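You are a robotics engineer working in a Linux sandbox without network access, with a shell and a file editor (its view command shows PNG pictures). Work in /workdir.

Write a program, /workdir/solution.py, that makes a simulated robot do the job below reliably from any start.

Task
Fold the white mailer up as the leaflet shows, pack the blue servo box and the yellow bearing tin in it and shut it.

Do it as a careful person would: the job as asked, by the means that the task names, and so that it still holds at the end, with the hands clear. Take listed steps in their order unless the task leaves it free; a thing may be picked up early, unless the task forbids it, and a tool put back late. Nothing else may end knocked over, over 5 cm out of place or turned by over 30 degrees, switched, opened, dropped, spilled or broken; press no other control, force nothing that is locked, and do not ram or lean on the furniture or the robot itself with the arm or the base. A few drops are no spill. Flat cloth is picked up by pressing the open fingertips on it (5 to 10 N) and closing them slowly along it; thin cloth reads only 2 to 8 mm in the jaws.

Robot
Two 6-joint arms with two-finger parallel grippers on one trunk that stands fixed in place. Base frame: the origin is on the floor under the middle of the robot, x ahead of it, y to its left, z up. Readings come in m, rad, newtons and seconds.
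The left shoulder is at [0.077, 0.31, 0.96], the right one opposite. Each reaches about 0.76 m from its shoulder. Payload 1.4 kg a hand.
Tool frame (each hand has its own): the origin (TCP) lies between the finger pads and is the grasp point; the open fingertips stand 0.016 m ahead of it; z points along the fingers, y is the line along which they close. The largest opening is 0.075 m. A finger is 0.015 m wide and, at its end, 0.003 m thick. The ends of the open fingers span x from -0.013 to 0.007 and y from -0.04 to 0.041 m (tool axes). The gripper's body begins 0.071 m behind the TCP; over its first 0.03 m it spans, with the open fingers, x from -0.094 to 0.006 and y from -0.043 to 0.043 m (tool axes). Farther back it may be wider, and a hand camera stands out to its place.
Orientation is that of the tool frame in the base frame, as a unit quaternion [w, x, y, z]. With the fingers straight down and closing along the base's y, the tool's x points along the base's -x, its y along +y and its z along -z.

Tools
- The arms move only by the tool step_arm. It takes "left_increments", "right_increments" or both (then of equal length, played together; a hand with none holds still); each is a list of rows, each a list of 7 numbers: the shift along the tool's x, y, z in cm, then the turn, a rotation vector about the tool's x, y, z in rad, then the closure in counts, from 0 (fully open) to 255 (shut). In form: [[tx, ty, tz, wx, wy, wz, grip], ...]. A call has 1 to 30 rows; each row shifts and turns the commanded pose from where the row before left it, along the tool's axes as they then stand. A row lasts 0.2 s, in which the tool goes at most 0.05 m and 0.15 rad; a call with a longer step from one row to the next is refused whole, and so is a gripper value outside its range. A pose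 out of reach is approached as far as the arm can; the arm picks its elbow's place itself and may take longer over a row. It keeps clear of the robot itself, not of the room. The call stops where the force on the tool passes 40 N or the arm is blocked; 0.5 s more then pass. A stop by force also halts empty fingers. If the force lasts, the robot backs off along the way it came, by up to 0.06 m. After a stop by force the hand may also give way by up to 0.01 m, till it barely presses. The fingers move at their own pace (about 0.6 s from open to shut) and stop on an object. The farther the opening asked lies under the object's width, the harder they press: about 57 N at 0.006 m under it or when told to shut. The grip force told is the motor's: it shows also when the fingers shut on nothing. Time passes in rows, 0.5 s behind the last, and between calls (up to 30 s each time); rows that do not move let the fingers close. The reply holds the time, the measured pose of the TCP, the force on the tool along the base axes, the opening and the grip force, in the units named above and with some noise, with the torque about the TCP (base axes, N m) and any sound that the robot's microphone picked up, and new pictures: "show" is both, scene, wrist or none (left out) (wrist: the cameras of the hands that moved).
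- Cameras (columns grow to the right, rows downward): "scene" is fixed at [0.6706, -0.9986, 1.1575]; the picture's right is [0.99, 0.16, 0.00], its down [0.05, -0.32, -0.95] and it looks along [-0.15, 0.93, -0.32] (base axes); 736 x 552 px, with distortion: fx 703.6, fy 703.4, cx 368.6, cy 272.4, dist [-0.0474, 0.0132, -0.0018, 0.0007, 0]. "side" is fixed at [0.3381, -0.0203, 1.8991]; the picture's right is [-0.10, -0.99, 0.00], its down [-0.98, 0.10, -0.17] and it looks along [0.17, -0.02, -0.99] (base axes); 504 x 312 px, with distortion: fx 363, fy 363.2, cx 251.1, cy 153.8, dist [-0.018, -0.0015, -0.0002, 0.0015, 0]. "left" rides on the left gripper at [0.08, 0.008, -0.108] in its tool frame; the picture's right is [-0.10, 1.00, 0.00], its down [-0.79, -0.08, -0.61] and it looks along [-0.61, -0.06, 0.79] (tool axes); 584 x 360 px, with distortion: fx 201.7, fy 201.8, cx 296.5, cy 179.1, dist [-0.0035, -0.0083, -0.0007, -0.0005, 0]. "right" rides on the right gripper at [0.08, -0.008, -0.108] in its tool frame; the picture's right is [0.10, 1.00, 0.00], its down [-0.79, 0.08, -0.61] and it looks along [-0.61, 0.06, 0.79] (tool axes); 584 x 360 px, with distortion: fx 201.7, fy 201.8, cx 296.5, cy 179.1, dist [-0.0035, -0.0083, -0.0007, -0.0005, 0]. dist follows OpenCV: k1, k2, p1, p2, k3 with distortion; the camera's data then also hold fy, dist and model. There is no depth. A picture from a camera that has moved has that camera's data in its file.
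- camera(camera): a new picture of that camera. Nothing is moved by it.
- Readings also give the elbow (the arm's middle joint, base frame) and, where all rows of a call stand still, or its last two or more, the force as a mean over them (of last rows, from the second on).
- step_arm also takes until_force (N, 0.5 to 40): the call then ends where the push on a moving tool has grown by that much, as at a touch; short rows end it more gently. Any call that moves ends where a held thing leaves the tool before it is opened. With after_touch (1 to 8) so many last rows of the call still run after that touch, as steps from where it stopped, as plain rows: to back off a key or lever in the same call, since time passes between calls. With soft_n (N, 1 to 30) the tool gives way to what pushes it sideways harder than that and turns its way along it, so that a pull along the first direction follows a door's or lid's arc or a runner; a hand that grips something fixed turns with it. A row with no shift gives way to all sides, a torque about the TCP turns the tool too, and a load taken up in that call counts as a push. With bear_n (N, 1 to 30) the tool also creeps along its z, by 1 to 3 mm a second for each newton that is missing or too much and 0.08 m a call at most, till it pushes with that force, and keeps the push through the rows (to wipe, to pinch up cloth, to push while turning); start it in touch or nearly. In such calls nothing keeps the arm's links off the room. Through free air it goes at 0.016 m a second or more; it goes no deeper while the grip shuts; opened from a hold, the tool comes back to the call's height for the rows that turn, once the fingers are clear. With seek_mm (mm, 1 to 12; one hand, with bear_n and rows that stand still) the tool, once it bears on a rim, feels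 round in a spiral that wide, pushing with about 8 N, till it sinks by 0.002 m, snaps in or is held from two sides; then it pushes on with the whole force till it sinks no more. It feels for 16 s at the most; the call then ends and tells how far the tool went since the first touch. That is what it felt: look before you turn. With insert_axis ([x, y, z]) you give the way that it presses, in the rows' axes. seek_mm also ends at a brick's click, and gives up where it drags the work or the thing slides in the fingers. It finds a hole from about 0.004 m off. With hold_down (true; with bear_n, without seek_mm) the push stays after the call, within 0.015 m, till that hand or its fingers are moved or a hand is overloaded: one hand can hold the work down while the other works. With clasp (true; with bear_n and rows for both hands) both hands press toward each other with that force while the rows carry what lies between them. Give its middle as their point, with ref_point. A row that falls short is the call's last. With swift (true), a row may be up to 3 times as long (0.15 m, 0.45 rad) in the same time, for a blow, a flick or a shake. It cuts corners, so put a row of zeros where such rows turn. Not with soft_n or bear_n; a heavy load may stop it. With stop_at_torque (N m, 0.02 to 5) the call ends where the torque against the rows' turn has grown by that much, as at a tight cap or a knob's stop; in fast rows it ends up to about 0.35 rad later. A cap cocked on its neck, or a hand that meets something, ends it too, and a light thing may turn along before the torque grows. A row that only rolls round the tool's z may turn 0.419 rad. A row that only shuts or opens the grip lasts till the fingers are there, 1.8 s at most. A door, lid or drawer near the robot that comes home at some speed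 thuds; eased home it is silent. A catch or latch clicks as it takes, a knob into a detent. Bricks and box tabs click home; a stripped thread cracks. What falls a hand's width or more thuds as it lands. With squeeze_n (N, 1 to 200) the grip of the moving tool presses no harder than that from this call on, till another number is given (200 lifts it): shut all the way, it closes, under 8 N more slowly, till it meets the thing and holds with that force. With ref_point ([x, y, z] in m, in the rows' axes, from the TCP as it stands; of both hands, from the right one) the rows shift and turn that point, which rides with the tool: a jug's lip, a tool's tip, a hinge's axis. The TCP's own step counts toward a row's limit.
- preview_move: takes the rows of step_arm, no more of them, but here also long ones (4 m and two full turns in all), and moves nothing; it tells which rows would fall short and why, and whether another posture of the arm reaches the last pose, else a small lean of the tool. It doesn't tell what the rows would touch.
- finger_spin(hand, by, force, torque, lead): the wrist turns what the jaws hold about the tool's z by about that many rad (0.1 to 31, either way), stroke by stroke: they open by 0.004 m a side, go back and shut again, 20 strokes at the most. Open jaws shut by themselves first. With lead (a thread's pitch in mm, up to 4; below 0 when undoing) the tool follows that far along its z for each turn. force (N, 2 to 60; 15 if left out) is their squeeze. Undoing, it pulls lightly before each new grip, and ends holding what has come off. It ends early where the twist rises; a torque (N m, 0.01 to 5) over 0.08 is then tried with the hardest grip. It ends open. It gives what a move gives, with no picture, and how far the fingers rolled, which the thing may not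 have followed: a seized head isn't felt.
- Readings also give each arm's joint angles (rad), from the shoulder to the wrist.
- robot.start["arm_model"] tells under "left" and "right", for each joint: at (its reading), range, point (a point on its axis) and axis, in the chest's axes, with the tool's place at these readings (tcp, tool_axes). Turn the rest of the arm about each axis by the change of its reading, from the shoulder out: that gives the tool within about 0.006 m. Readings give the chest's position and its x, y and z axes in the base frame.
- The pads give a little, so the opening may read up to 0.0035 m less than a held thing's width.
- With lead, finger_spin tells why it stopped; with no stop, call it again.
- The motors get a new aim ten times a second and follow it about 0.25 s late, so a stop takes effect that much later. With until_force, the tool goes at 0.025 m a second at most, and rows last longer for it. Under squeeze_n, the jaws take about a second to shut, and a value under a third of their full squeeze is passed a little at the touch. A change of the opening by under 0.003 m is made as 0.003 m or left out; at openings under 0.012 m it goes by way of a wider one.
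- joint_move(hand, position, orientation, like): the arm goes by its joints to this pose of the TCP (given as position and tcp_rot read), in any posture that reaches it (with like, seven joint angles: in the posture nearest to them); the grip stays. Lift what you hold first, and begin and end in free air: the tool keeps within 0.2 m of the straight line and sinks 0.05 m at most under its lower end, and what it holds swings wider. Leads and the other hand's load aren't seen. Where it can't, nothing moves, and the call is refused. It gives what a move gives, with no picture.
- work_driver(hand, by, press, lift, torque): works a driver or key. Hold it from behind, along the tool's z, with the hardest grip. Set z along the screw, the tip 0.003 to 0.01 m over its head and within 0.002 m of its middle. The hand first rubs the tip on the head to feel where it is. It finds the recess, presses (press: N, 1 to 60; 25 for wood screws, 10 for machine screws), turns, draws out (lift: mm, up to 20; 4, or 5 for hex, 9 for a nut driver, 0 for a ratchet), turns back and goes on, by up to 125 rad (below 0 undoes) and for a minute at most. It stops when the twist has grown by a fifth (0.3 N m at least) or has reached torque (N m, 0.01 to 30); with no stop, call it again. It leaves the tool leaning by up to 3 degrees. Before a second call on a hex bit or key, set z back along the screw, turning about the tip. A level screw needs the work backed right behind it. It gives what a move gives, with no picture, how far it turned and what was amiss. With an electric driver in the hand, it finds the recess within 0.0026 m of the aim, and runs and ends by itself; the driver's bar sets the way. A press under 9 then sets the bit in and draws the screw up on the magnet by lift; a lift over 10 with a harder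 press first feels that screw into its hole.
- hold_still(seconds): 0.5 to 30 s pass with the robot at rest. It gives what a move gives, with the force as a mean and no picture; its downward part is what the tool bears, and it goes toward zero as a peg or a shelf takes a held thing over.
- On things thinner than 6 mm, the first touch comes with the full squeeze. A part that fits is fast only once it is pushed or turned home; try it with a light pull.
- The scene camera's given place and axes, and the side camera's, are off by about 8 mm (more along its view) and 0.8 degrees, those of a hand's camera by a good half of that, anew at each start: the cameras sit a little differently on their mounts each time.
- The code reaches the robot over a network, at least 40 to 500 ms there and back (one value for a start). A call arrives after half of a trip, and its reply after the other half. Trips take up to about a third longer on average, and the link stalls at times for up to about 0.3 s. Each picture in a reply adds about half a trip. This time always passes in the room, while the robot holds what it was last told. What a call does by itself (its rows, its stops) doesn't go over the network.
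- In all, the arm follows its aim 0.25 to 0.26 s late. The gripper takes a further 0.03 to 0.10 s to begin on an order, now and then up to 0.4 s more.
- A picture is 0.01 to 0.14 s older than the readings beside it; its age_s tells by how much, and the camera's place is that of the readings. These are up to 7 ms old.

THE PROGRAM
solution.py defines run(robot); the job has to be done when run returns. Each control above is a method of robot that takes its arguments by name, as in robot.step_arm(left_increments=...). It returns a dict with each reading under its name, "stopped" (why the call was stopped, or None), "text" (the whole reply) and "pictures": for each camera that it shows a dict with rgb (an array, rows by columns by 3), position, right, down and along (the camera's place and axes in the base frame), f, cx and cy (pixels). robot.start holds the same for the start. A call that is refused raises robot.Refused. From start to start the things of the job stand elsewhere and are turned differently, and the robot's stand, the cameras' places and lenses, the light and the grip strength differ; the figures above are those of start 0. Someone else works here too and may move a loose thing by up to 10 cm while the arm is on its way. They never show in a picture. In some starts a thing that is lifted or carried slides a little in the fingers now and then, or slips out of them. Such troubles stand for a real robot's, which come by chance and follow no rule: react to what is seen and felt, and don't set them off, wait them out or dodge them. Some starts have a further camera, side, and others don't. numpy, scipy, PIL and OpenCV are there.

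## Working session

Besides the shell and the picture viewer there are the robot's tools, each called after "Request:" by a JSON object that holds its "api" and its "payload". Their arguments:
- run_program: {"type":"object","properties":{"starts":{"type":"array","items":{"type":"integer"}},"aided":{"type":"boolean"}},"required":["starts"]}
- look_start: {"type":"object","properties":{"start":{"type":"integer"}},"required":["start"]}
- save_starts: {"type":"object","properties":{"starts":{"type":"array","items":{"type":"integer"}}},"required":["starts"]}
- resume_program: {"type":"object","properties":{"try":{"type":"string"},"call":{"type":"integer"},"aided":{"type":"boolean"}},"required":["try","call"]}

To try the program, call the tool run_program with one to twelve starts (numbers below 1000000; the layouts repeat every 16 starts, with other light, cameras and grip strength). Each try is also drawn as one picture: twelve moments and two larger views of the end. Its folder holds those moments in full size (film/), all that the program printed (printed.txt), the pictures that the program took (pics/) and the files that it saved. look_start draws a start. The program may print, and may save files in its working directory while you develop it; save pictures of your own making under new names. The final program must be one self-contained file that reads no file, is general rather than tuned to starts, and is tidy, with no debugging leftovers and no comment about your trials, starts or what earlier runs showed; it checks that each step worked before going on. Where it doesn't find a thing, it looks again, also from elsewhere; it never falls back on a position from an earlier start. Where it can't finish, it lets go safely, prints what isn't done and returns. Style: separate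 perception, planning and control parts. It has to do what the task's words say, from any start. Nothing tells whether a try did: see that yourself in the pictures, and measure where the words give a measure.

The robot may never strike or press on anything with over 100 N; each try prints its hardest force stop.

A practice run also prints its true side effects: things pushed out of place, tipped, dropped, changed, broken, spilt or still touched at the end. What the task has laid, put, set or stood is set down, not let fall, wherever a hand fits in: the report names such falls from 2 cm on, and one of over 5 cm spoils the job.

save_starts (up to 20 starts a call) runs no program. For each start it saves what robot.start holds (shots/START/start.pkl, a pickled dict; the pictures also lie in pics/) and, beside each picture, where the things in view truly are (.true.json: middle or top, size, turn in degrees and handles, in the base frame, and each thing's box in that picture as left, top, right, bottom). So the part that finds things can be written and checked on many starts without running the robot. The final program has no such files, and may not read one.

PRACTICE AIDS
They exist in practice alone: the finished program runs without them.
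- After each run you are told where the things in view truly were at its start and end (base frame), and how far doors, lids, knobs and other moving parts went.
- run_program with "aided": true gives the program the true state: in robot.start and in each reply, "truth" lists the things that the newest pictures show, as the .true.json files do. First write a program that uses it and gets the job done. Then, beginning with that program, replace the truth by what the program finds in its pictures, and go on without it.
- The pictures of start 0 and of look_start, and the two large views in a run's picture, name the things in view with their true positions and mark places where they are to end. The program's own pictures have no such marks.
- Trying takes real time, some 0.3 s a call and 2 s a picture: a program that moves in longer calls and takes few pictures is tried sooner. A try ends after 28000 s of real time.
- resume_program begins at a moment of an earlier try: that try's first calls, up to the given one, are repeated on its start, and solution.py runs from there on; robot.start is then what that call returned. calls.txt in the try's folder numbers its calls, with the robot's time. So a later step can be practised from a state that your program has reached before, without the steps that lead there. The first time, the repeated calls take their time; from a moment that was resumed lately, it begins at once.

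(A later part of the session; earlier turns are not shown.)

```bash
cd /workdir; for r in 039 040 041 042; do echo "== $r"; awk '/^def main\(sp\)/{p=1} p' runs/${r}_start*/solution.py | grep -E "lift|score" | cut -c1-200; sed 's/  */ /g;s/\[ /[/g' runs/${r}_start*/log.txt | cut -c1-100 | grep -vE "resumed|calls|land|down" | awk '/turn/{n++; if(n%3) next} {print}' | head -22; done
```

```text
== 039
over [-15.9 34.6] 35 0.7 BW=77 FW=77 LIW=127 LOW=90 LWT=11 
sq12 [-13.8 32.9] 30 9.3 BW=77 FW=77 LIW=125 LOW=90 LWT=21 
sq30 [-6.7 31.4] 25 28.4 BW=79 FW=79 LIW=124 LOW=90 LWT=40 
relax [-16.2 30.2] 40 0.5 BW=79 FW=79 LIW=116 LOW=88 LWT=24 
sq12 [-10.4 25.2] 25 7.1 BW=79 FW=79 LIW=125 LOW=90 LWT=33 
sq30 [-0.6 24.2] 17 25.3 BW=80 FW=80 LIW=123 LOW=90 LWT=56 
relax [-16. 29.4] 40 0.4 BW=81 FW=80 LIW=106 LOW=88 LWT=34 
sq12 [-7.1 22.7] 16 6.1 BW=81 FW=80 LIW=124 LOW=90 LWT=46 
turn [-0.3 22.3] 17 14.8 BW=81 FW=81 LIW=121 LOW=90 LWT=58 
sq30 [-0.6 22.1] 17 29.5 BW=81 FW=81 LIW=122 LOW=90 LWT=58 
relax [-15.8 29.1] 40 0.7 BW=81 FW=81 LIW=103 LOW=87 LWT=38 
off [-2.3 84.4] 30 0.0 BW=81 FW=78 LIW=73 LOW=52 LWT=30 
CHECKPOINT lside call 160
== 040
    score(hands,'right','right wall top',0,.0655);hands.move({'right':park_pose('right')})
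    score(hands,'left','left wall top',0,.0655)
right wall top 0 1
 drag A [-8. 8.7] B [66.6 0.9] 75.0 0.4 RIW=0 RWT=0 @391,6,-86
 bite A [-11.9 4.1] B [61.6 1.8] 73.5 9.0 RIW=-0 RWT=1 @391,6,-86
 RIW=26 RWT=-0 @392,19,-86
left wall top -5 0
 drag A [-10. 10.9] B [64.5 1.8] 75.0 0.9 LIW=-0 LWT=0 @393,15,-86
 bite A [-8. 5.9] B [62.6 3.4] 70.7 6.9 LIW=-0 LWT=1 @393,15,-86
 LIW=24 LWT=1 @394,9,-86
CHECKPOINT sides call 59
== 041
    score(hands,'right','right wall top',0,.0655,press=20,squeeze=4);hands.move({'right':park_pose('right')})
    score(hands,'left','left wall top',0,.0655,press=20,squeeze=6,inward=3)
right wall top 0 1
 drag A [-8. 8.7] B [66.6 0.9] 75.0 0.4 [4. 4.] RIW=0 RWT=0 @391,6,-86
 bite A [-12.1 4. ] B [61.4 2. ] 73.5 6.8 [3. 21.] RIW=-0 RWT=1 @391,6,-86
 turn A [-12.8 4.8] B [58.7 18.4] 72.7 2.7 [5. 22.] RIW=8 RWT=8 @391,6,-86
 turn A [-2.4 7.4] B [47.2 43.7] 61.5 6.4 [4. 20.] RIW=32 RWT=12 @391,8,-86
 RIW=24 RWT=1 @391,12,-86
left wall top -5 0
 drag A [-7.9 10. ] B [66.7 1.8] 75.0 0.9 [3. 3.] LIW=0 LWT=0 @391,12,-86
 bite A [-11. 6.] B [62.7 3.9] 73.7 6.4 [3. 23.] LIW=-0 LWT=1 @391,12,-86
 turn A [-11.3 6.3] B [61.7 14.3] 73.5 4.6 [9. 22.] LIW=5 LWT=5 @392,12,-86
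 turn A [-5.5 7.5] B [53.9 37.4] 66.5 6.4 [8. 22.] LIW=21 LWT=13 @392,12,-86
 LIW=27 LWT=1 @395,2,-86
CHECKPOINT sides call 71
== 042
re [12.9 78.1] [35.3 46.2] 39 0.0 BW=76 FW=76 LIW=26 LOW=79 LWT=3 @394,3,-85
(-3, 77) [-3. 80.2] [19.1 48.1] 39 0.8 BW=76 FW=76 LIW=26 LOW=90 LWT=3 @394,3,-85
(-9, 75) [-8.8 78.3] [11.6 48.7] 36 0.4 BW=76 FW=76 LIW=30 LOW=93 LWT=8 @394,3,-85
(-14, 70) [-14.4 75.7] [6.6 49.8] 33 0.8 BW=76 FW=76 LIW=39 LOW=95 LWT=16 @394,3,-85
(-18, 65) [-18.3 71.7] [5. 47.6] 34 1.4 BW=75 FW=75 LIW=40 LOW=96 LWT=33 @394,3,-85
(-19, 58) [-21. 65.8] [2.6 46.5] 30 1.2 BW=74 FW=74 LIW=41 LOW=96 LWT=55 @394,3,-85
(-18, 52) [-23.6 65.2] [-2.4 51.5] 25 1.6 BW=74 FW=74 LIW=41 LOW=96 LWT=55 @394,3,-85
(-18, 42) [-22.7 59. ] [-1.8 53.8] 22 4.9 BW=73 FW=73 LIW=81 LOW=94 LWT=41 @394,3,-85
(-14, 30) [-21.7 54. ] [-0.9 53.3] 21 12.6 BW=72 FW=73 LIW=96 LOW=93 LWT=37 @394,3,-85
sq12 [-20.5 53.4] [-0. 52.7] 20 10.7 BW=73 FW=73 LIW=99 LOW=92 LWT=35 @394,3,-85
sq30 [-18.8 53.2] [0.2 52.6] 19 26.5 BW=73 FW=73 LIW=106 LOW=92 LWT=31 @395,3,-85
off [-16.6 86.4] [13.4 86.4] 30 0.0 BW=73 FW=73 LIW=62 LOW=65 LWT=29 @395,3,-85
CHECKPOINT lside call 158
```

```bash
cd /workdir; for r in 047 048 059 060 061 062 063; do echo "== $r $(head -1 runs/${r}_start2/log.txt | cut -c23-60)"; awk '/^def main\(sp\)/{p=1;next} p' runs/${r}_start2/solution.py | grep -vE "note\(t|def st|a=\[now|begin\(sp" | cut -c1-250; done; head -1 runs/064_start2/log.txt; for r in 061 062 063 064; do sed 's/  */ /g;s/\[ /[/g' runs/${r}_start2/log.txt | cut -c1-100|tail -n +2 | head -12; done
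```

```text
== 047 046_start2/ck_lears.pkl 0.0004
    enter,rise,over,home,off=roll_way(B,L)
    hands.move({L:enter+rise[:3]+[fing(B,L,P2(88,52),55,15,P2(.8,140),t=13),fing(B,L,P2(80,68),55,35,P2(.8,160),t=18),fing(B,L,P2(79,82),55,40,(-.8,0))]},squeeze_n=12);st('risen')
    checkpoint(hands,'risen')
    for I,lean,gap,f in(((-3,77),55,44,(-1.5,-.5)),((-9,75),55,42,(-2.5,-2)),((-14,70),50,38,(-2,-3.5)),((-19,64),45,34,(-1,-4))):
        hands.move({L:fing(B,L,I,lean,gap,f)});st(I)
    for s,r,d,f in(((89,70,45),36,25,(0,-2.5)),((89,80,55),33,32,(0,-1.5)),((89,85,70),26,38,(0,-1.2))):
        hands.move({L:chain(B,L,*s,r,d,f)});st(s)
    hands.move({L:jaws(B,L,(-3.5,23),0,0,(0,-3),rest=3)},squeeze_n=10);st('sq10')
    hands.move({L:jaws(B,L,(-3.5,23),0,0,(0,-3),rest=3)},squeeze_n=30);st('sq30')
    hands.move({L:off});st('off');hands.look('left')
    checkpoint(hands,'lside',B=B)
== 048 046_start2/ck_lears.pkl 0.0004
    leave(hands,R,B);on,off=holder(hands,L,B,(35,20),(165,35,-25),18);hands.move({L:on})
    ears(hands,R);B=truthB(hands);leave(hands,L,B)
    on,off=holder(hands,R,B,(35,10),(165,30,-25),18);hands.move({R:on})
    B=truthB(hands);C=B@crease_frame('left outer wall')
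    enter,rise,over,home,off=roll_way(B,L)
    hands.move({L:enter+rise[:3]+[fing(B,L,P2(100,60),55,15,P2(.8,150),t=13),fing(B,L,P2(100,85),55,35,P2(.8,170),t=18)]},squeeze_n=12);st('risen')
    hands.move({L:[fing(B,L,P2(100,60),55,30,step=.02),fing(B,L,P2(88,40),55,20,step=.02)]});st('back')
    leave(hands,R,B);checkpoint(hands,'raised')
    B=truthB(hands);w=ear_hold(B,R)
    hands.move({R:w[:4]});st('on');note(where(hands,R,B))
    for k in w[4:]: hands.move({R:k});st('close');note(where(hands,R,B),hands.width(R))
    hands.look('right');hands.look('scene')
    checkpoint(hands,'earhold')
== 059 058_start2/ck_lside.pkl 0.0005
    hands.move({L:[fing(B,L,(-30,60),0,60,step=.02),fing(B,L,(-25,22),0,55,step=.012)]});st('in')
    for f in((1,0),(2,0),(3,0),(4.5,0),(6,0),(6,-3),(4,-3),(2,-2)):
        hands.move({L:fing(B,L,(-9,22),0,55,f,rest=2)});st(f)
    hands.move({L:[fing(B,L,(-25,22),0,55),fing(B,L,(-25,90),0,55,step=.02)]});st('off')
    Rr=leaning(0,15,-20)
    def P(y,z,f=(0,0),**k): return W(B,(-98.3-y,-15,z),Rr,0,(-f[0],0,f[1]),**k)
    hands.move({L:[P(0,110),P(-3,85,step=.02),P(-5,66,(0,-1),step=.008,rest=1)]});st('on')
    for y,z,f in((-6,64,(-1,-10)),(-6,63,(-2,-20)),(-6,62,(-2,-30))):
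        hands.move({L:P(y,z,f,rest=2)});st(f)
    hands.move({L:[P(-5,64),P(-5,90)]});st('off')
== 060 058_start2/ck_lside.pkl 0.0005
    def P(x,z,f=(0,0),**k): return W(B,(x,-36,z),leaning(25,55,-90),0,(f[0],0,f[1]),**k)
    def Q(x,z,f=(0,0),**k): return W(B,(x,-8,z),leaning(168,45,3),0,(f[0],0,f[1]),**k)
    hands.move({L:[W(B,(-140,-30,110),leaning(15,30,-90)),P(-105,95),P(-88,80,step=.015),P(-88,64,(0,-2),step=.008),P(-88,63,(0,-6),rest=1)]});st('ridge')
    hands.move({R:[E_(B,R,40,1,rest=1),up(E_(B,R,60),.02,step=.01),up(E_(B,R,60),.09),W(B,(20,-10,150),leaning(170,40,90)),Q(-20,125),Q(-55,60,step=.02),Q(-70,32,step=.01)]});st('in')
    checkpoint(hands,'two')
    for fo,fd in((3,6),(6,6),(10,6),(14,6),(10,14),(10,22),(6,28),(2,28)):
        hands.move({L:P(-88,62,(fo,-fd),rest=2),R:Q(-85,28,(-fo,0),rest=2)});st((fo,fd))
    hands.look('scene')
    hands.move({L:[P(-88,63,(0,-6))],R:Q(-70,32)});hands.move({L:P(-95,85)});st('off')
== 061 057_start2/ck_upright.pkl 0.0006
    hands.move({L:[chain(B,L,*s,r,d,f,off) for s,r,d,f,off in(((90,62,12),42,45,(-2,0),(0,8)),((90,80,20),42,45,(-2,-.5),(0,0)),((90,90,35),38,42,(-2,-1.2),(0,0)),((90,92,55),28,45,(-1,-1.2),(0,0)))]});st('hook')
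    hands.move({R:[E_(B,R,44,2,rest=1),up(E_(B,R,60),.02,step=.01),up(E_(B,R,60),.06)]});st('free')
    hands.move({L:[chain(B,L,90,88,66,18,48,(0,-.5)),fing(B,L,(-23,10),0,26)]});st('low')
    checkpoint(hands,'low')
    for q in(8,14,22,32):
        hands.move({L:jaws(B,L,(-3.5 if q>14 else -7,10),0,0,(0,0),rest=4)},squeeze_n=q);st(q)
        if hands.width(L)<.011: break
    sp.hold_still(seconds=2);st('held')
    hands.move({L:jaws(B,L,(-3.5,10),0,12,rest=3)});st('loose')
    hands.move({L:jaws(B,L,(-12,12),0,45,rest=3)});st('open')
    hands.move({L:jaws(B,L,(-15,85),0,60,step=.02)});st('off');hands.look('left')
    checkpoint(hands,'lside')
== 062 061_start2/ck_lside.pkl 0.0004
    hands.move({L:[jaws(B,L,(-15,85),0,45,step=.02),jaws(B,L,(-12,30),0,45,step=.012),jaws(B,L,(-12,8),0,45,rest=2)]});st('low')
    hands.move({L:jaws(B,L,(-3.5,6),0,0,(0,0),rest=5)},squeeze_n=200);st('full')
    sp.hold_still(seconds=2);st('held')
    checkpoint(hands,'full')
    for g in(8,10,12,14,18):
        hands.move({L:jaws(B,L,(-3.5,6),0,g,rest=3)});st(g)
    hands.move({L:jaws(B,L,(-12,12),0,45,rest=3)});st('open')
    hands.move({L:jaws(B,L,(-15,85),0,60,step=.02)});st('off');hands.look('left')
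    checkpoint(hands,'lside')
== 063 062_start2/ck_lside.pkl 0.0006
    A=leaning(0,22,180)
    P=lambda z,f,**k:W(B,(-93,0,z),leaning(90,15,0),0,(0,0,-f),**k)
    note(ease(hands.arms[L],[P(64,0)]))
    hands.move({L:[P(110,0),P(85,0),P(66,1,step=.008,rest=1)]});st('on')
    for f in(3,6,10,15,20,26):
        hands.move({L:P(64,f,rest=2)});st(f)
        if now(sp,'left wall top')>85: break
    hands.move({L:[P(64,0),P(110,0,step=.02)]});st('off')
    hands.move({L:W(B,(-50,0,130),leaning(0,10,0),.075)});hands.look('left')
    checkpoint(hands,'lside')
resumed /workdir/runs/063_start2/ck_lside.pkl 0.0006
hook [-28. 33.4] [5.8 39.7] 34 2.8 [4. 8.] FW=88 LBE=90 LFE=89 LIW=53 LOW=89 LWT=94 @397,1,-86
 88.9 93.8 53.4
free [-29.5 32.7] [4. 38.8] 34 1.4 [3. 5.] BW=87 FW=85 LBE=90 LFE=90 LIW=51 LLW=7 LOW=90 LWT=97 @402
 90.4 96.6 51.3
low [-29.4 22.3] [-4.6 22. ] 25 5.2 [-1. 8.] BW=87 FW=86 LBE=90 LFE=90 LIW=61 LLW=7 LOW=90 LWT=98 @4
 90.2 98.0 60.8
CHECKPOINT low call 143
8 [-26.7 22.2] [-4.5 21.4] 22 6.5 [-2. 2.] BW=87 FW=85 LBE=89 LFE=89 LIW=69 LLW=7 LOW=89 LWT=93 @402
 89.0 93.2 69.0
14 [-26.1 22.1] [-4.6 21.3] 22 11.7 [0. 4.] BW=87 FW=85 LBE=89 LFE=89 LIW=71 LLW=7 LOW=89 LWT=92 @40
 88.9 91.5 71.4
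22 [-23.9 22.3] [-4.9 21.4] 19 18.1 [-0. 4.] BW=86 FW=84 LBE=89 LFE=89 LIW=81 LLW=7 LOW=89 LWT=85 @4
low [-32.5 9.3] [12.5 9.5] 45 0.1 [-1. 2.] BW=86 FW=84 LBE=89 LFE=89 LIW=99 LLW=7 LOW=89 LWT=74 @402
full [-10.8 9.4] [-2.3 9.3] 8 53.8 [-3. -0.] BW=86 FW=84 LBE=90 LFE=90 LIW=110 LLW=7 LOW=90 LWT=70 @
held [-10.8 9.4] [-2.3 9.3] 8 53.8 [-3. -0.] BW=86 FW=84 LBE=90 LFE=90 LIW=110 LLW=7 LOW=90 LWT=70 @
CHECKPOINT full call 157
8 [-10.5 9.4] [-2. 9.3] 8 53.7 [-3. -1.] BW=86 FW=84 LBE=90 LFE=90 LIW=110 LLW=7 LOW=90 LWT=70 @403,
10 [-9.2 8.3] [-0.2 8.2] 9 19.1 [-0. -1.] BW=86 FW=84 LBE=90 LFE=90 LIW=110 LLW=7 LOW=90 LWT=70 @403
12 [-10.3 8.3] [1.7 8.2] 12 0.0 [-2. -0.] BW=86 FW=84 LBE=90 LFE=90 LIW=109 LLW=7 LOW=90 LWT=70 @403
14 [-11.7 8.3] [3.3 8.1] 15 0.1 [-2. -1.] BW=86 FW=84 LBE=90 LFE=90 LIW=109 LLW=7 LOW=90 LWT=70 @403
18 [-12.6 8.3] [5.4 8.1] 18 0.0 [-1. -1.] BW=86 FW=84 LBE=90 LFE=90 LIW=109 LLW=7 LOW=90 LWT=70 @403
open [-33.3 14.2] [11.7 14.1] 45 0.0 [1. -1.] BW=86 FW=84 LBE=90 LFE=90 LIW=109 LLW=7 LOW=90 LWT=70 
off [-46.3 87.1] [13.7 87.2] 60 0.0 [1. -1.] BW=86 FW=84 LBE=90 LFE=90 LIW=109 LLW=7 LOW=90 LWT=70 @
CHECKPOINT lside call 166
3.4343806807225663
on [-93.2 0.3 69.9] [-0. -0. 3.] 89.8 69.7 108.7 BW=86 FW=84 @403,-8,-86 tilt 2
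3 [-94. 0.1 67.1] [0. -0. 4.] 89.8 69.8 108.6 BW=85 FW=84 @403,-8,-87
6 [-94.4 0.7 67.6] [0. -1. 7.] 89.8 69.8 108.5 BW=85 FW=84 @403,-8,-87
10 [-93.9 1.2 68. ] [-2. 1. 13.] 89.8 70.0 108.4 BW=85 FW=84 @403,-8,-87
15 [-93.4 1.8 68.9] [-1. 0. 18.] 89.8 70.1 108.2 BW=85 FW=84 @403,-8,-87
20 [-93.3 1.3 68.9] [-1. 0. 24.] 89.7 70.3 108.0 BW=85 FW=84 @403,-8,-87
26 [-94.6 -1.7 65.3] [-1. 1. 28.] 89.7 70.4 107.8 BW=84 FW=84 @403,-8,-87
off [-94. 1. 112.6] [0. -0. 0.] 89.8 69.9 108.2 @403,-8,-87
CHECKPOINT lside call 177
calls 177 real 12
low [-11.4 30.2] [8.6 30.3] 20.0 0.1 2.0 89.8 69.9 108.2 267.9 BW=84 FW=84 @409,-7,-90
2 [-6.9 29.5] [3.6 29.5] 10.5 1.7 1.0 89.8 69.6 108.5 267.9 BW=84 FW=84 @408,-6,-90
down [-7.2 27.2] [3.3 27.2] 10.5 2.3 4.0 89.8 69.6 108.5 267.9 BW=84 FW=84 @408,-6,-90
down [-7.6 19.7] [3.1 19.7] 10.7 3.8 8.0 89.8 69.6 108.4 267.8 BW=84 FW=84 @409,-6,-91
up [-11.1 29.8] [8.7 29.8] 19.8 0.1 -1.0 89.8 69.7 108.3 267.8 BW=84 FW=84 @409,-6,-91
4 [-5.7 30.7] [3.3 30.7] 9.0 18.8 -0.0 89.9 70.2 109.9 270.0 BW=84 FW=84 @409,-6,-90
down [-5.8 30.3] [3.2 30.4] 9.0 19.1 10.0 89.9 70.3 109.8 270.0 BW=84 FW=84 @409,-6,-90
down [-6.3 29.8] [2.7 29.8] 9.0 19.7 18.0 90.0 71.8 108.4 270.2 BW=84 FW=84 @409,-6,-90
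up [-11.6 28.3] [8.4 28.2] 20.0 0.0 -2.0 89.8 69.7 108.9 268.4 BW=84 FW=84 @409,-6,-90
7 [-7.2 29.9] [2. 29.8] 9.2 6.9 0.0 89.9 69.7 110.4 270.0 BW=84 FW=84 @409,-6,-90
 #188 heard: click, click
down [-7.9 28.2] [1.6 28.2] 9.5 7.1 12.0 89.7 80.8 99.6 270.1 BW=86 FW=86 @409,-6,-90
```

```bash
cd /workdir; ls; wc -l src/* dev/*.py; cat src/10_geometry.py src/20_arm.py src/30_mailer.py
```

```text
__pycache__
dev
pics
runs
shots
solution.py
src
start0
   106 src/10_geometry.py
   125 src/20_arm.py
    97 src/30_mailer.py
   198 src/40_perception.py
   156 src/50_planning.py
   138 src/60_control.py
    60 src/70_survey.py
    61 dev/bot.py
    20 dev/cam.py
     3 dev/core.py
    18 dev/d1.py
    10 dev/d2.py
    12 dev/d3.py
    20 dev/d4.py
    13 dev/d5.py
     7 dev/d6.py
     8 dev/d7.py
    27 dev/d8.py
     6 dev/d9.py
    72 dev/design.py
    39 dev/flat.py
    13 dev/geo.py
    56 dev/harness.py
    17 dev/k0.py
    53 dev/kin.py
     8 dev/leaf.py
    14 dev/mont.py
    18 dev/summ.py
    12 dev/t1.py
    42 dev/t2.py
    32 dev/t3.py
    12 dev/t4.py
    15 dev/t5.py
    30 dev/t6.py
    23 dev/t7.py
    13 dev/t8.py
     9 dev/t9.py
     7 dev/x.py
   364 dev/xlib.py
  1934 total
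import re

import cv2
import numpy as np
from scipy.ndimage import gaussian_filter, map_coordinates
from scipy.optimize import least_squares
from scipy.spatial.transform import Rotation

# ======================================================================================
# Geometry
# ======================================================================================

rad, deg = np.radians, np.degrees
HANDS = ("left", "right")
SIDE = {"left": -1, "right": 1}
OTHER = {"left": "right", "right": "left"}
TABLE_Z = 0.74


class Unfinished(Exception):
    """The job cannot go on; the message says what is not done."""


def mm(*values):
    return np.array(values, float) / 1000


def unit(v):
    v = np.asarray(v, float)
    return v / np.linalg.norm(v)


def wrap(angle):
    return (angle + np.pi) % (2 * np.pi) - np.pi


def rot_x(a):
    c, s = np.cos(a), np.sin(a)
    return np.array([[1, 0, 0], [0, c, -s], [0, s, c]])


def rot_y(a):
    c, s = np.cos(a), np.sin(a)
    return np.array([[c, 0, s], [0, 1, 0], [-s, 0, c]])


def rot_z(a):
    c, s = np.cos(a), np.sin(a)
    return np.array([[c, -s, 0], [s, c, 0], [0, 0, 1]])


def rot_exp(w):
    return cv2.Rodrigues(np.array(w, float))[0]


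def rot_log(R):
    return Rotation.from_matrix(R).as_rotvec()


def pose(p=(0, 0, 0), R=None):
    """A 4 x 4 rigid transform."""
    T = np.eye(4)
    T[:3, 3] = p
    if R is not None:
        T[:3, :3] = R
    return T


def nudge(v):
    """The small transform given by a shift and a rotation vector."""
    return pose(v[:3], rot_exp(v[3:]))


def inverse(T):
    return pose(-T[:3, :3].T @ T[:3, 3], T[:3, :3].T)


def apply(T, points):
    return np.asarray(points) @ T[:3, :3].T + T[:3, 3]


def on_table(x, y, yaw):
    return pose((x, y, TABLE_Z), rot_z(yaw))


def yaw_of(T):
    return np.arctan2(T[1, 0], T[0, 0])


def gap(A, B):
    """Distance and angle between two poses."""
    return np.linalg.norm(A[:3, 3] - B[:3, 3]), np.linalg.norm(rot_log(A[:3, :3].T @ B[:3, :3]))


def blend(A, B, t):
    turn = rot_exp(t * rot_log(A[:3, :3].T @ B[:3, :3]))
    return pose(A[:3, 3] + t * (B[:3, 3] - A[:3, 3]), A[:3, :3] @ turn)


def attitude(fingers, camera_side):
    """Tool axes from the way the fingers point and the side that the camera is on."""
    z = unit(fingers)
    x = unit(np.asarray(camera_side, float) - z * (z @ camera_side))
    return np.column_stack([x, np.cross(z, x), z])


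# ======================================================================================
# Arm model
# ======================================================================================

DOWN = np.diag([-1.0, 1.0, -1.0])
JOINT_LOW = np.array([-2.583, -1.536, 0.39, -1.536, 0.035, -2.059])
JOINT_HIGH = np.array([3.019, 2.059, 3.054, 1.536, 3.107, 2.059])
JOINT_STIFFNESS = np.array([80.0, 80.0, 80.0, 10.0, 10.0, 10.0])
JOINT_FLEX = np.array([0.002, 0.002, 0.001, 0.008, 0.01, 0.008])
JOINT_FRICTION = rad(np.array([0.25, 0.65, 0.45, 0.4, 0.35, 0.35]))
UPPER_ARM, FOREARM, FOREARM_BEND = 0.264, np.hypot(0.245, 0.06), np.arctan2(0.06, 0.245)
WRIST_LINK = 0.074
WRIST_TO_TCP = mm(44, 0, 166.3)
TIP = mm(0, 0, 16)
OPENING = 0.075


def arm_root(hand):
    return np.array([0.06, -0.3 * SIDE[hand], 0.96])


def arm_chain(hand, q):
    """The TCP's pose, and a point on and the direction of each joint's axis."""
    s, root = SIDE[hand], arm_root(hand)
    R1 = rot_z(s * q[0])
    shoulder = root + 0.02 * R1[:, 0]
    elbow = shoulder + UPPER_ARM * (R1 @ rot_y(q[1]))[:, 2]
    wrist = elbow + FOREARM * (R1 @ rot_y(q[1] + q[2] - FOREARM_BEND))[:, 2]
    R4 = R1 @ rot_y(q[1] + q[2] + q[3] - np.pi)
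    centre = wrist - WRIST_LINK * R4[:, 2]
    R5 = R4 @ rot_x(-s * (q[4] - np.pi / 2))
    R = R5 @ rot_z(-s * q[5]) @ DOWN
    points = np.array([root, shoulder, elbow, wrist, centre, centre])
    axes = np.array([[0, 0, s], R1[:, 1], R1[:, 1], R1[:, 1], -s * R4[:, 0], -s * R5[:, 2]])
    return pose(centre + R @ WRIST_TO_TCP, R), points, axes


def forward(hand, q):
    return arm_chain(hand, q)[0]


def backward(hand, T):
    """Joint angles for a pose of the TCP; beyond reach the arm is stretched toward it."""
    s = SIDE[hand]
    centre = T[:3, 3] - T[:3, :3] @ WRIST_TO_TCP - arm_root(hand)
    swing = np.arctan2(centre[1], centre[0])
    M = rot_z(-swing) @ T[:3, :3] @ DOWN
    pitch, roll = np.arctan2(M[0, 2], M[2, 2]), np.arctan2(M[1, 0], M[1, 1])
    lean = -np.arcsin(np.clip(M[1, 2], -1, 1))
    r = np.hypot(centre[0], centre[1]) - 0.02 + WRIST_LINK * np.sin(pitch)
    z = centre[2] + WRIST_LINK * np.cos(pitch)
    cosine = (r * r + z * z - UPPER_ARM**2 - FOREARM**2) / (2 * UPPER_ARM * FOREARM)
    bend = np.arccos(np.clip(cosine, -1, 1))
    q2 = np.arctan2(r, z) - np.arctan2(FOREARM * np.sin(bend), UPPER_ARM + FOREARM * np.cos(bend))
    q3 = bend + FOREARM_BEND
    return np.array([s * swing, q2, q3, pitch + np.pi - q2 - q3, np.pi / 2 - s * lean, -s * roll])


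def joint_room(q):
    """The least distance of any joint from its end."""
    return min((q - JOINT_LOW).min(), (JOINT_HIGH - q).min())


def joint_load(hand, q, force):
    """The joint torques that exert a force with the fingertips."""
    tool, points, axes = arm_chain(hand, q)
    return np.cross(axes, apply(tool, TIP) - points) @ force


def weight_load(hand, q):
    """The joint torques from the arm's own weight."""
    T, points, axes = arm_chain(hand, q)
    masses = np.array([1.47, 0.98, 0.47, 0.4, 0.6])
    centres = np.array([(points[1] + points[2]) / 2, (points[2] + points[3]) / 2,
                        0.3 * points[3] + 0.7 * points[4],
                        points[4] + 0.03 * T[:3, 2], points[4] + 0.09 * T[:3, 2]])
    borne = np.arange(1, 6)[None, :] >= np.arange(6)[:, None]
    moment = ((centres[None] - points[:, None]) * (borne * masses)[..., None]).sum(1)
    return 9.81 * (axes[:, 1] * moment[:, 0] - axes[:, 0] * moment[:, 1])


class ArmModel:
    """Where a hand and its camera truly are for given motor readings.

    The errors are rows of six: joint offsets, sag per newton metre, gain, the play in
    the gears, the place of the arm's root, and the camera's seat on the hand.
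    """

    SPREAD = np.array([[0.03] * 6,
                       [0.001, 0.002, 0.002, 0.015, 0.015, 0.001],
                       [0.006] * 6,
                       [0.002, 0.001, 0.001, 0.001, 0.001, 0.001],
                       [0.004] * 3 + [0.004] * 3,
                       [0.007] * 3 + [0.008] * 3])
    MIDDLE = np.array([0.6, 1.0, 1.3, 0.9, np.pi / 2, 0.0])

    def __init__(self, hand, seat):
        self.hand, self.seat = hand, seat
        self.errors = np.zeros((6, 6))

    def _joint_error(self, q, heading, load=None):
        offset, sag, gain, play = self.errors[:4]
        load = weight_load(self.hand, q) if load is None else load
        return offset + sag * load + gain * (q - self.MIDDLE) + play * heading

    def _root(self):
        root = pose(arm_root(self.hand))
        return root @ nudge(self.errors[4]) @ inverse(root)

    def tool(self, q, heading=0.0, load=None):
        return self._root() @ forward(self.hand, q + self._joint_error(q, heading, load))

    def camera_in_tool(self):
        return pose(self.errors[5, :3]) @ self.seat @ pose(R=rot_exp(self.errors[5, 3:]))

    def joints(self, T, heading=0.0):
        """The motor readings at which the TCP truly has this pose."""
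        wanted = backward(self.hand, inverse(self._root()) @ T)
        q = wanted - self.errors[0]
        return wanted - self._joint_error(q, heading)

    def reaches(self, T, room=0.03):
        return joint_room(self.joints(T)) > room


# ======================================================================================
# The mailer: its die line in mm, from the middle of the floor, x right, y toward the lid
# ======================================================================================

BOARD = 0.003


def mirrored(outline):
    return [(-x, y) for x, y in outline[::-1]]


def both_halves(half):
    return list(half) + mirrored(half)


def flipped(outline):
    return [(x, -y) for x, y in outline[::-1]]


EAR = [(95, 60.3), (144.7, 60.3), (147.9, 63.5), (147.9, 98.7), (124, 112.3), (95, 114.6)]
WING = [(87.3, 118.7), (101, 122), (112.2, 130.3), (124.7, 143.9), (137.8, 165.2),
        (137.8, 202.2), (87.3, 219.6)]
TUCK = [(83.4, 225.3), (83.4, 258.5), (80.8, 267.5), (73.3, 275.2), (63.5, 277.8)]
NOTCH = [(0, -106), (7.5, -108.5), (11.5, -116.8)]

# name: (parent, a point on the crease, the crease's direction, outline anticlockwise)
PANELS = {
    "floor": (None, None, None, both_halves([(98.3, -56.5), (98.3, 56.5)])),
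    "front wall": ("floor", (0, -56.5), (-1, 0),
                   mirrored(NOTCH[1:]) + NOTCH + [(95, -116.8), (95, -56.5), (-95, -56.5),
                                                  (-95, -116.8)]),
    "back wall": ("floor", (0, 56.5), (1, 0), both_halves([(95, 56.5), (95, 115.5)])),
    "lid": ("back wall", (0, 115.5), (1, 0), both_halves([(87.3, 115.5), (87.3, 225.3)])),
    "tuck flap": ("lid", (0, 225.3), (1, 0), both_halves(TUCK)),
}
for _hand, _s in SIDE.items():
    for _name, _parent, _crease, _outline in (
        ("front ear", "front wall", 95, flipped(EAR)),
        ("back ear", "back wall", 95, EAR),
        ("lid wing", "lid", 87.3, WING),
        ("outer wall", "floor", 98.3, [(98.3, -58.3), (157.3, -58.3), (157.3, 58.3), (98.3, 58.3)]),
        ("wall top", f"{_hand} outer wall", 157.3,
         [(157.3, -54.4), (164.2, -54.4), (164.2, 54.4), (157.3, 54.4)]),
        ("inner wall", f"{_hand} wall top", 164.2,
         [(164.2, -54.4), (222.8, -51.6), (222.8, 51.6), (164.2, 54.4)]),
    ):
        PANELS[f"{_hand} {_name}"] = (_parent, (_s * _crease, 0), (0, -_s),
                                      _outline if _s > 0 else mirrored(_outline))
CREASES = [name for name in PANELS if name != "floor"]


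def panel_poses(angles):
    """For each panel the transform from the flat blank to its folded place."""
    poses = {"floor": np.eye(4)}
    for name in CREASES:
        parent, point, direction, _ = PANELS[name]
        hinge = np.append(mm(*point), BOARD / 2)
        R = rot_exp(np.append(direction, 0) * angles.get(name, 0.0))
        poses[name] = poses[parent] @ pose(hinge - R @ hinge, R)
    return poses


def blank_mask(x, y):
    """Which of these places (m) the flat blank covers."""
    image = np.zeros((1200, 1200), np.uint8)
    for *_, outline in PANELS.values():
        cv2.fillPoly(image, [np.round(np.array(outline) * 2 + 600).astype(np.int32)], 1)
    return map_coordinates(image, [y * 2000 + 600, x * 2000 + 600], order=0) > 0


def blank_rim(step=4.0):
    """Points on the outer rim of the flat blank's upper face, and their outward normals."""
    points, normals = [], []
    for *_, outline in PANELS.values():
        for a, b in zip(np.array(outline), np.roll(outline, -1, 0)):
            length = np.linalg.norm(b - a)
            count = int(length / step) if length > 9 else 0
            for t in (np.arange(count) + 0.5) / max(count, 1):
                points.append((a + t * (b - a)) / 1000)
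                normals.append([(b[1] - a[1]) / length, (a[0] - b[0]) / length])
    points, normals = np.array(points), np.array(normals)
    outside = ~blank_mask(*(points + 0.005 * normals).T)
    at_tab = (abs(points[:, 0]) > 0.22) & (abs(abs(points[:, 1]) - 0.03) < 0.014)
    keep = outside & ~at_tab
    return (np.column_stack([points[keep], np.full(keep.sum(), BOARD)]),
            np.column_stack([normals[keep], np.zeros(keep.sum())]))




def crease_frame(name, angles=None):
    """A frame on a crease, in its parent's under side: x along it, y out over the unfolded flap."""
    parent, point, direction, _ = PANELS[name]
    frame = pose(mm(*point, 0), rot_z(np.arctan2(direction[1], direction[0])))
    return panel_poses(angles or {})[parent] @ frame
```

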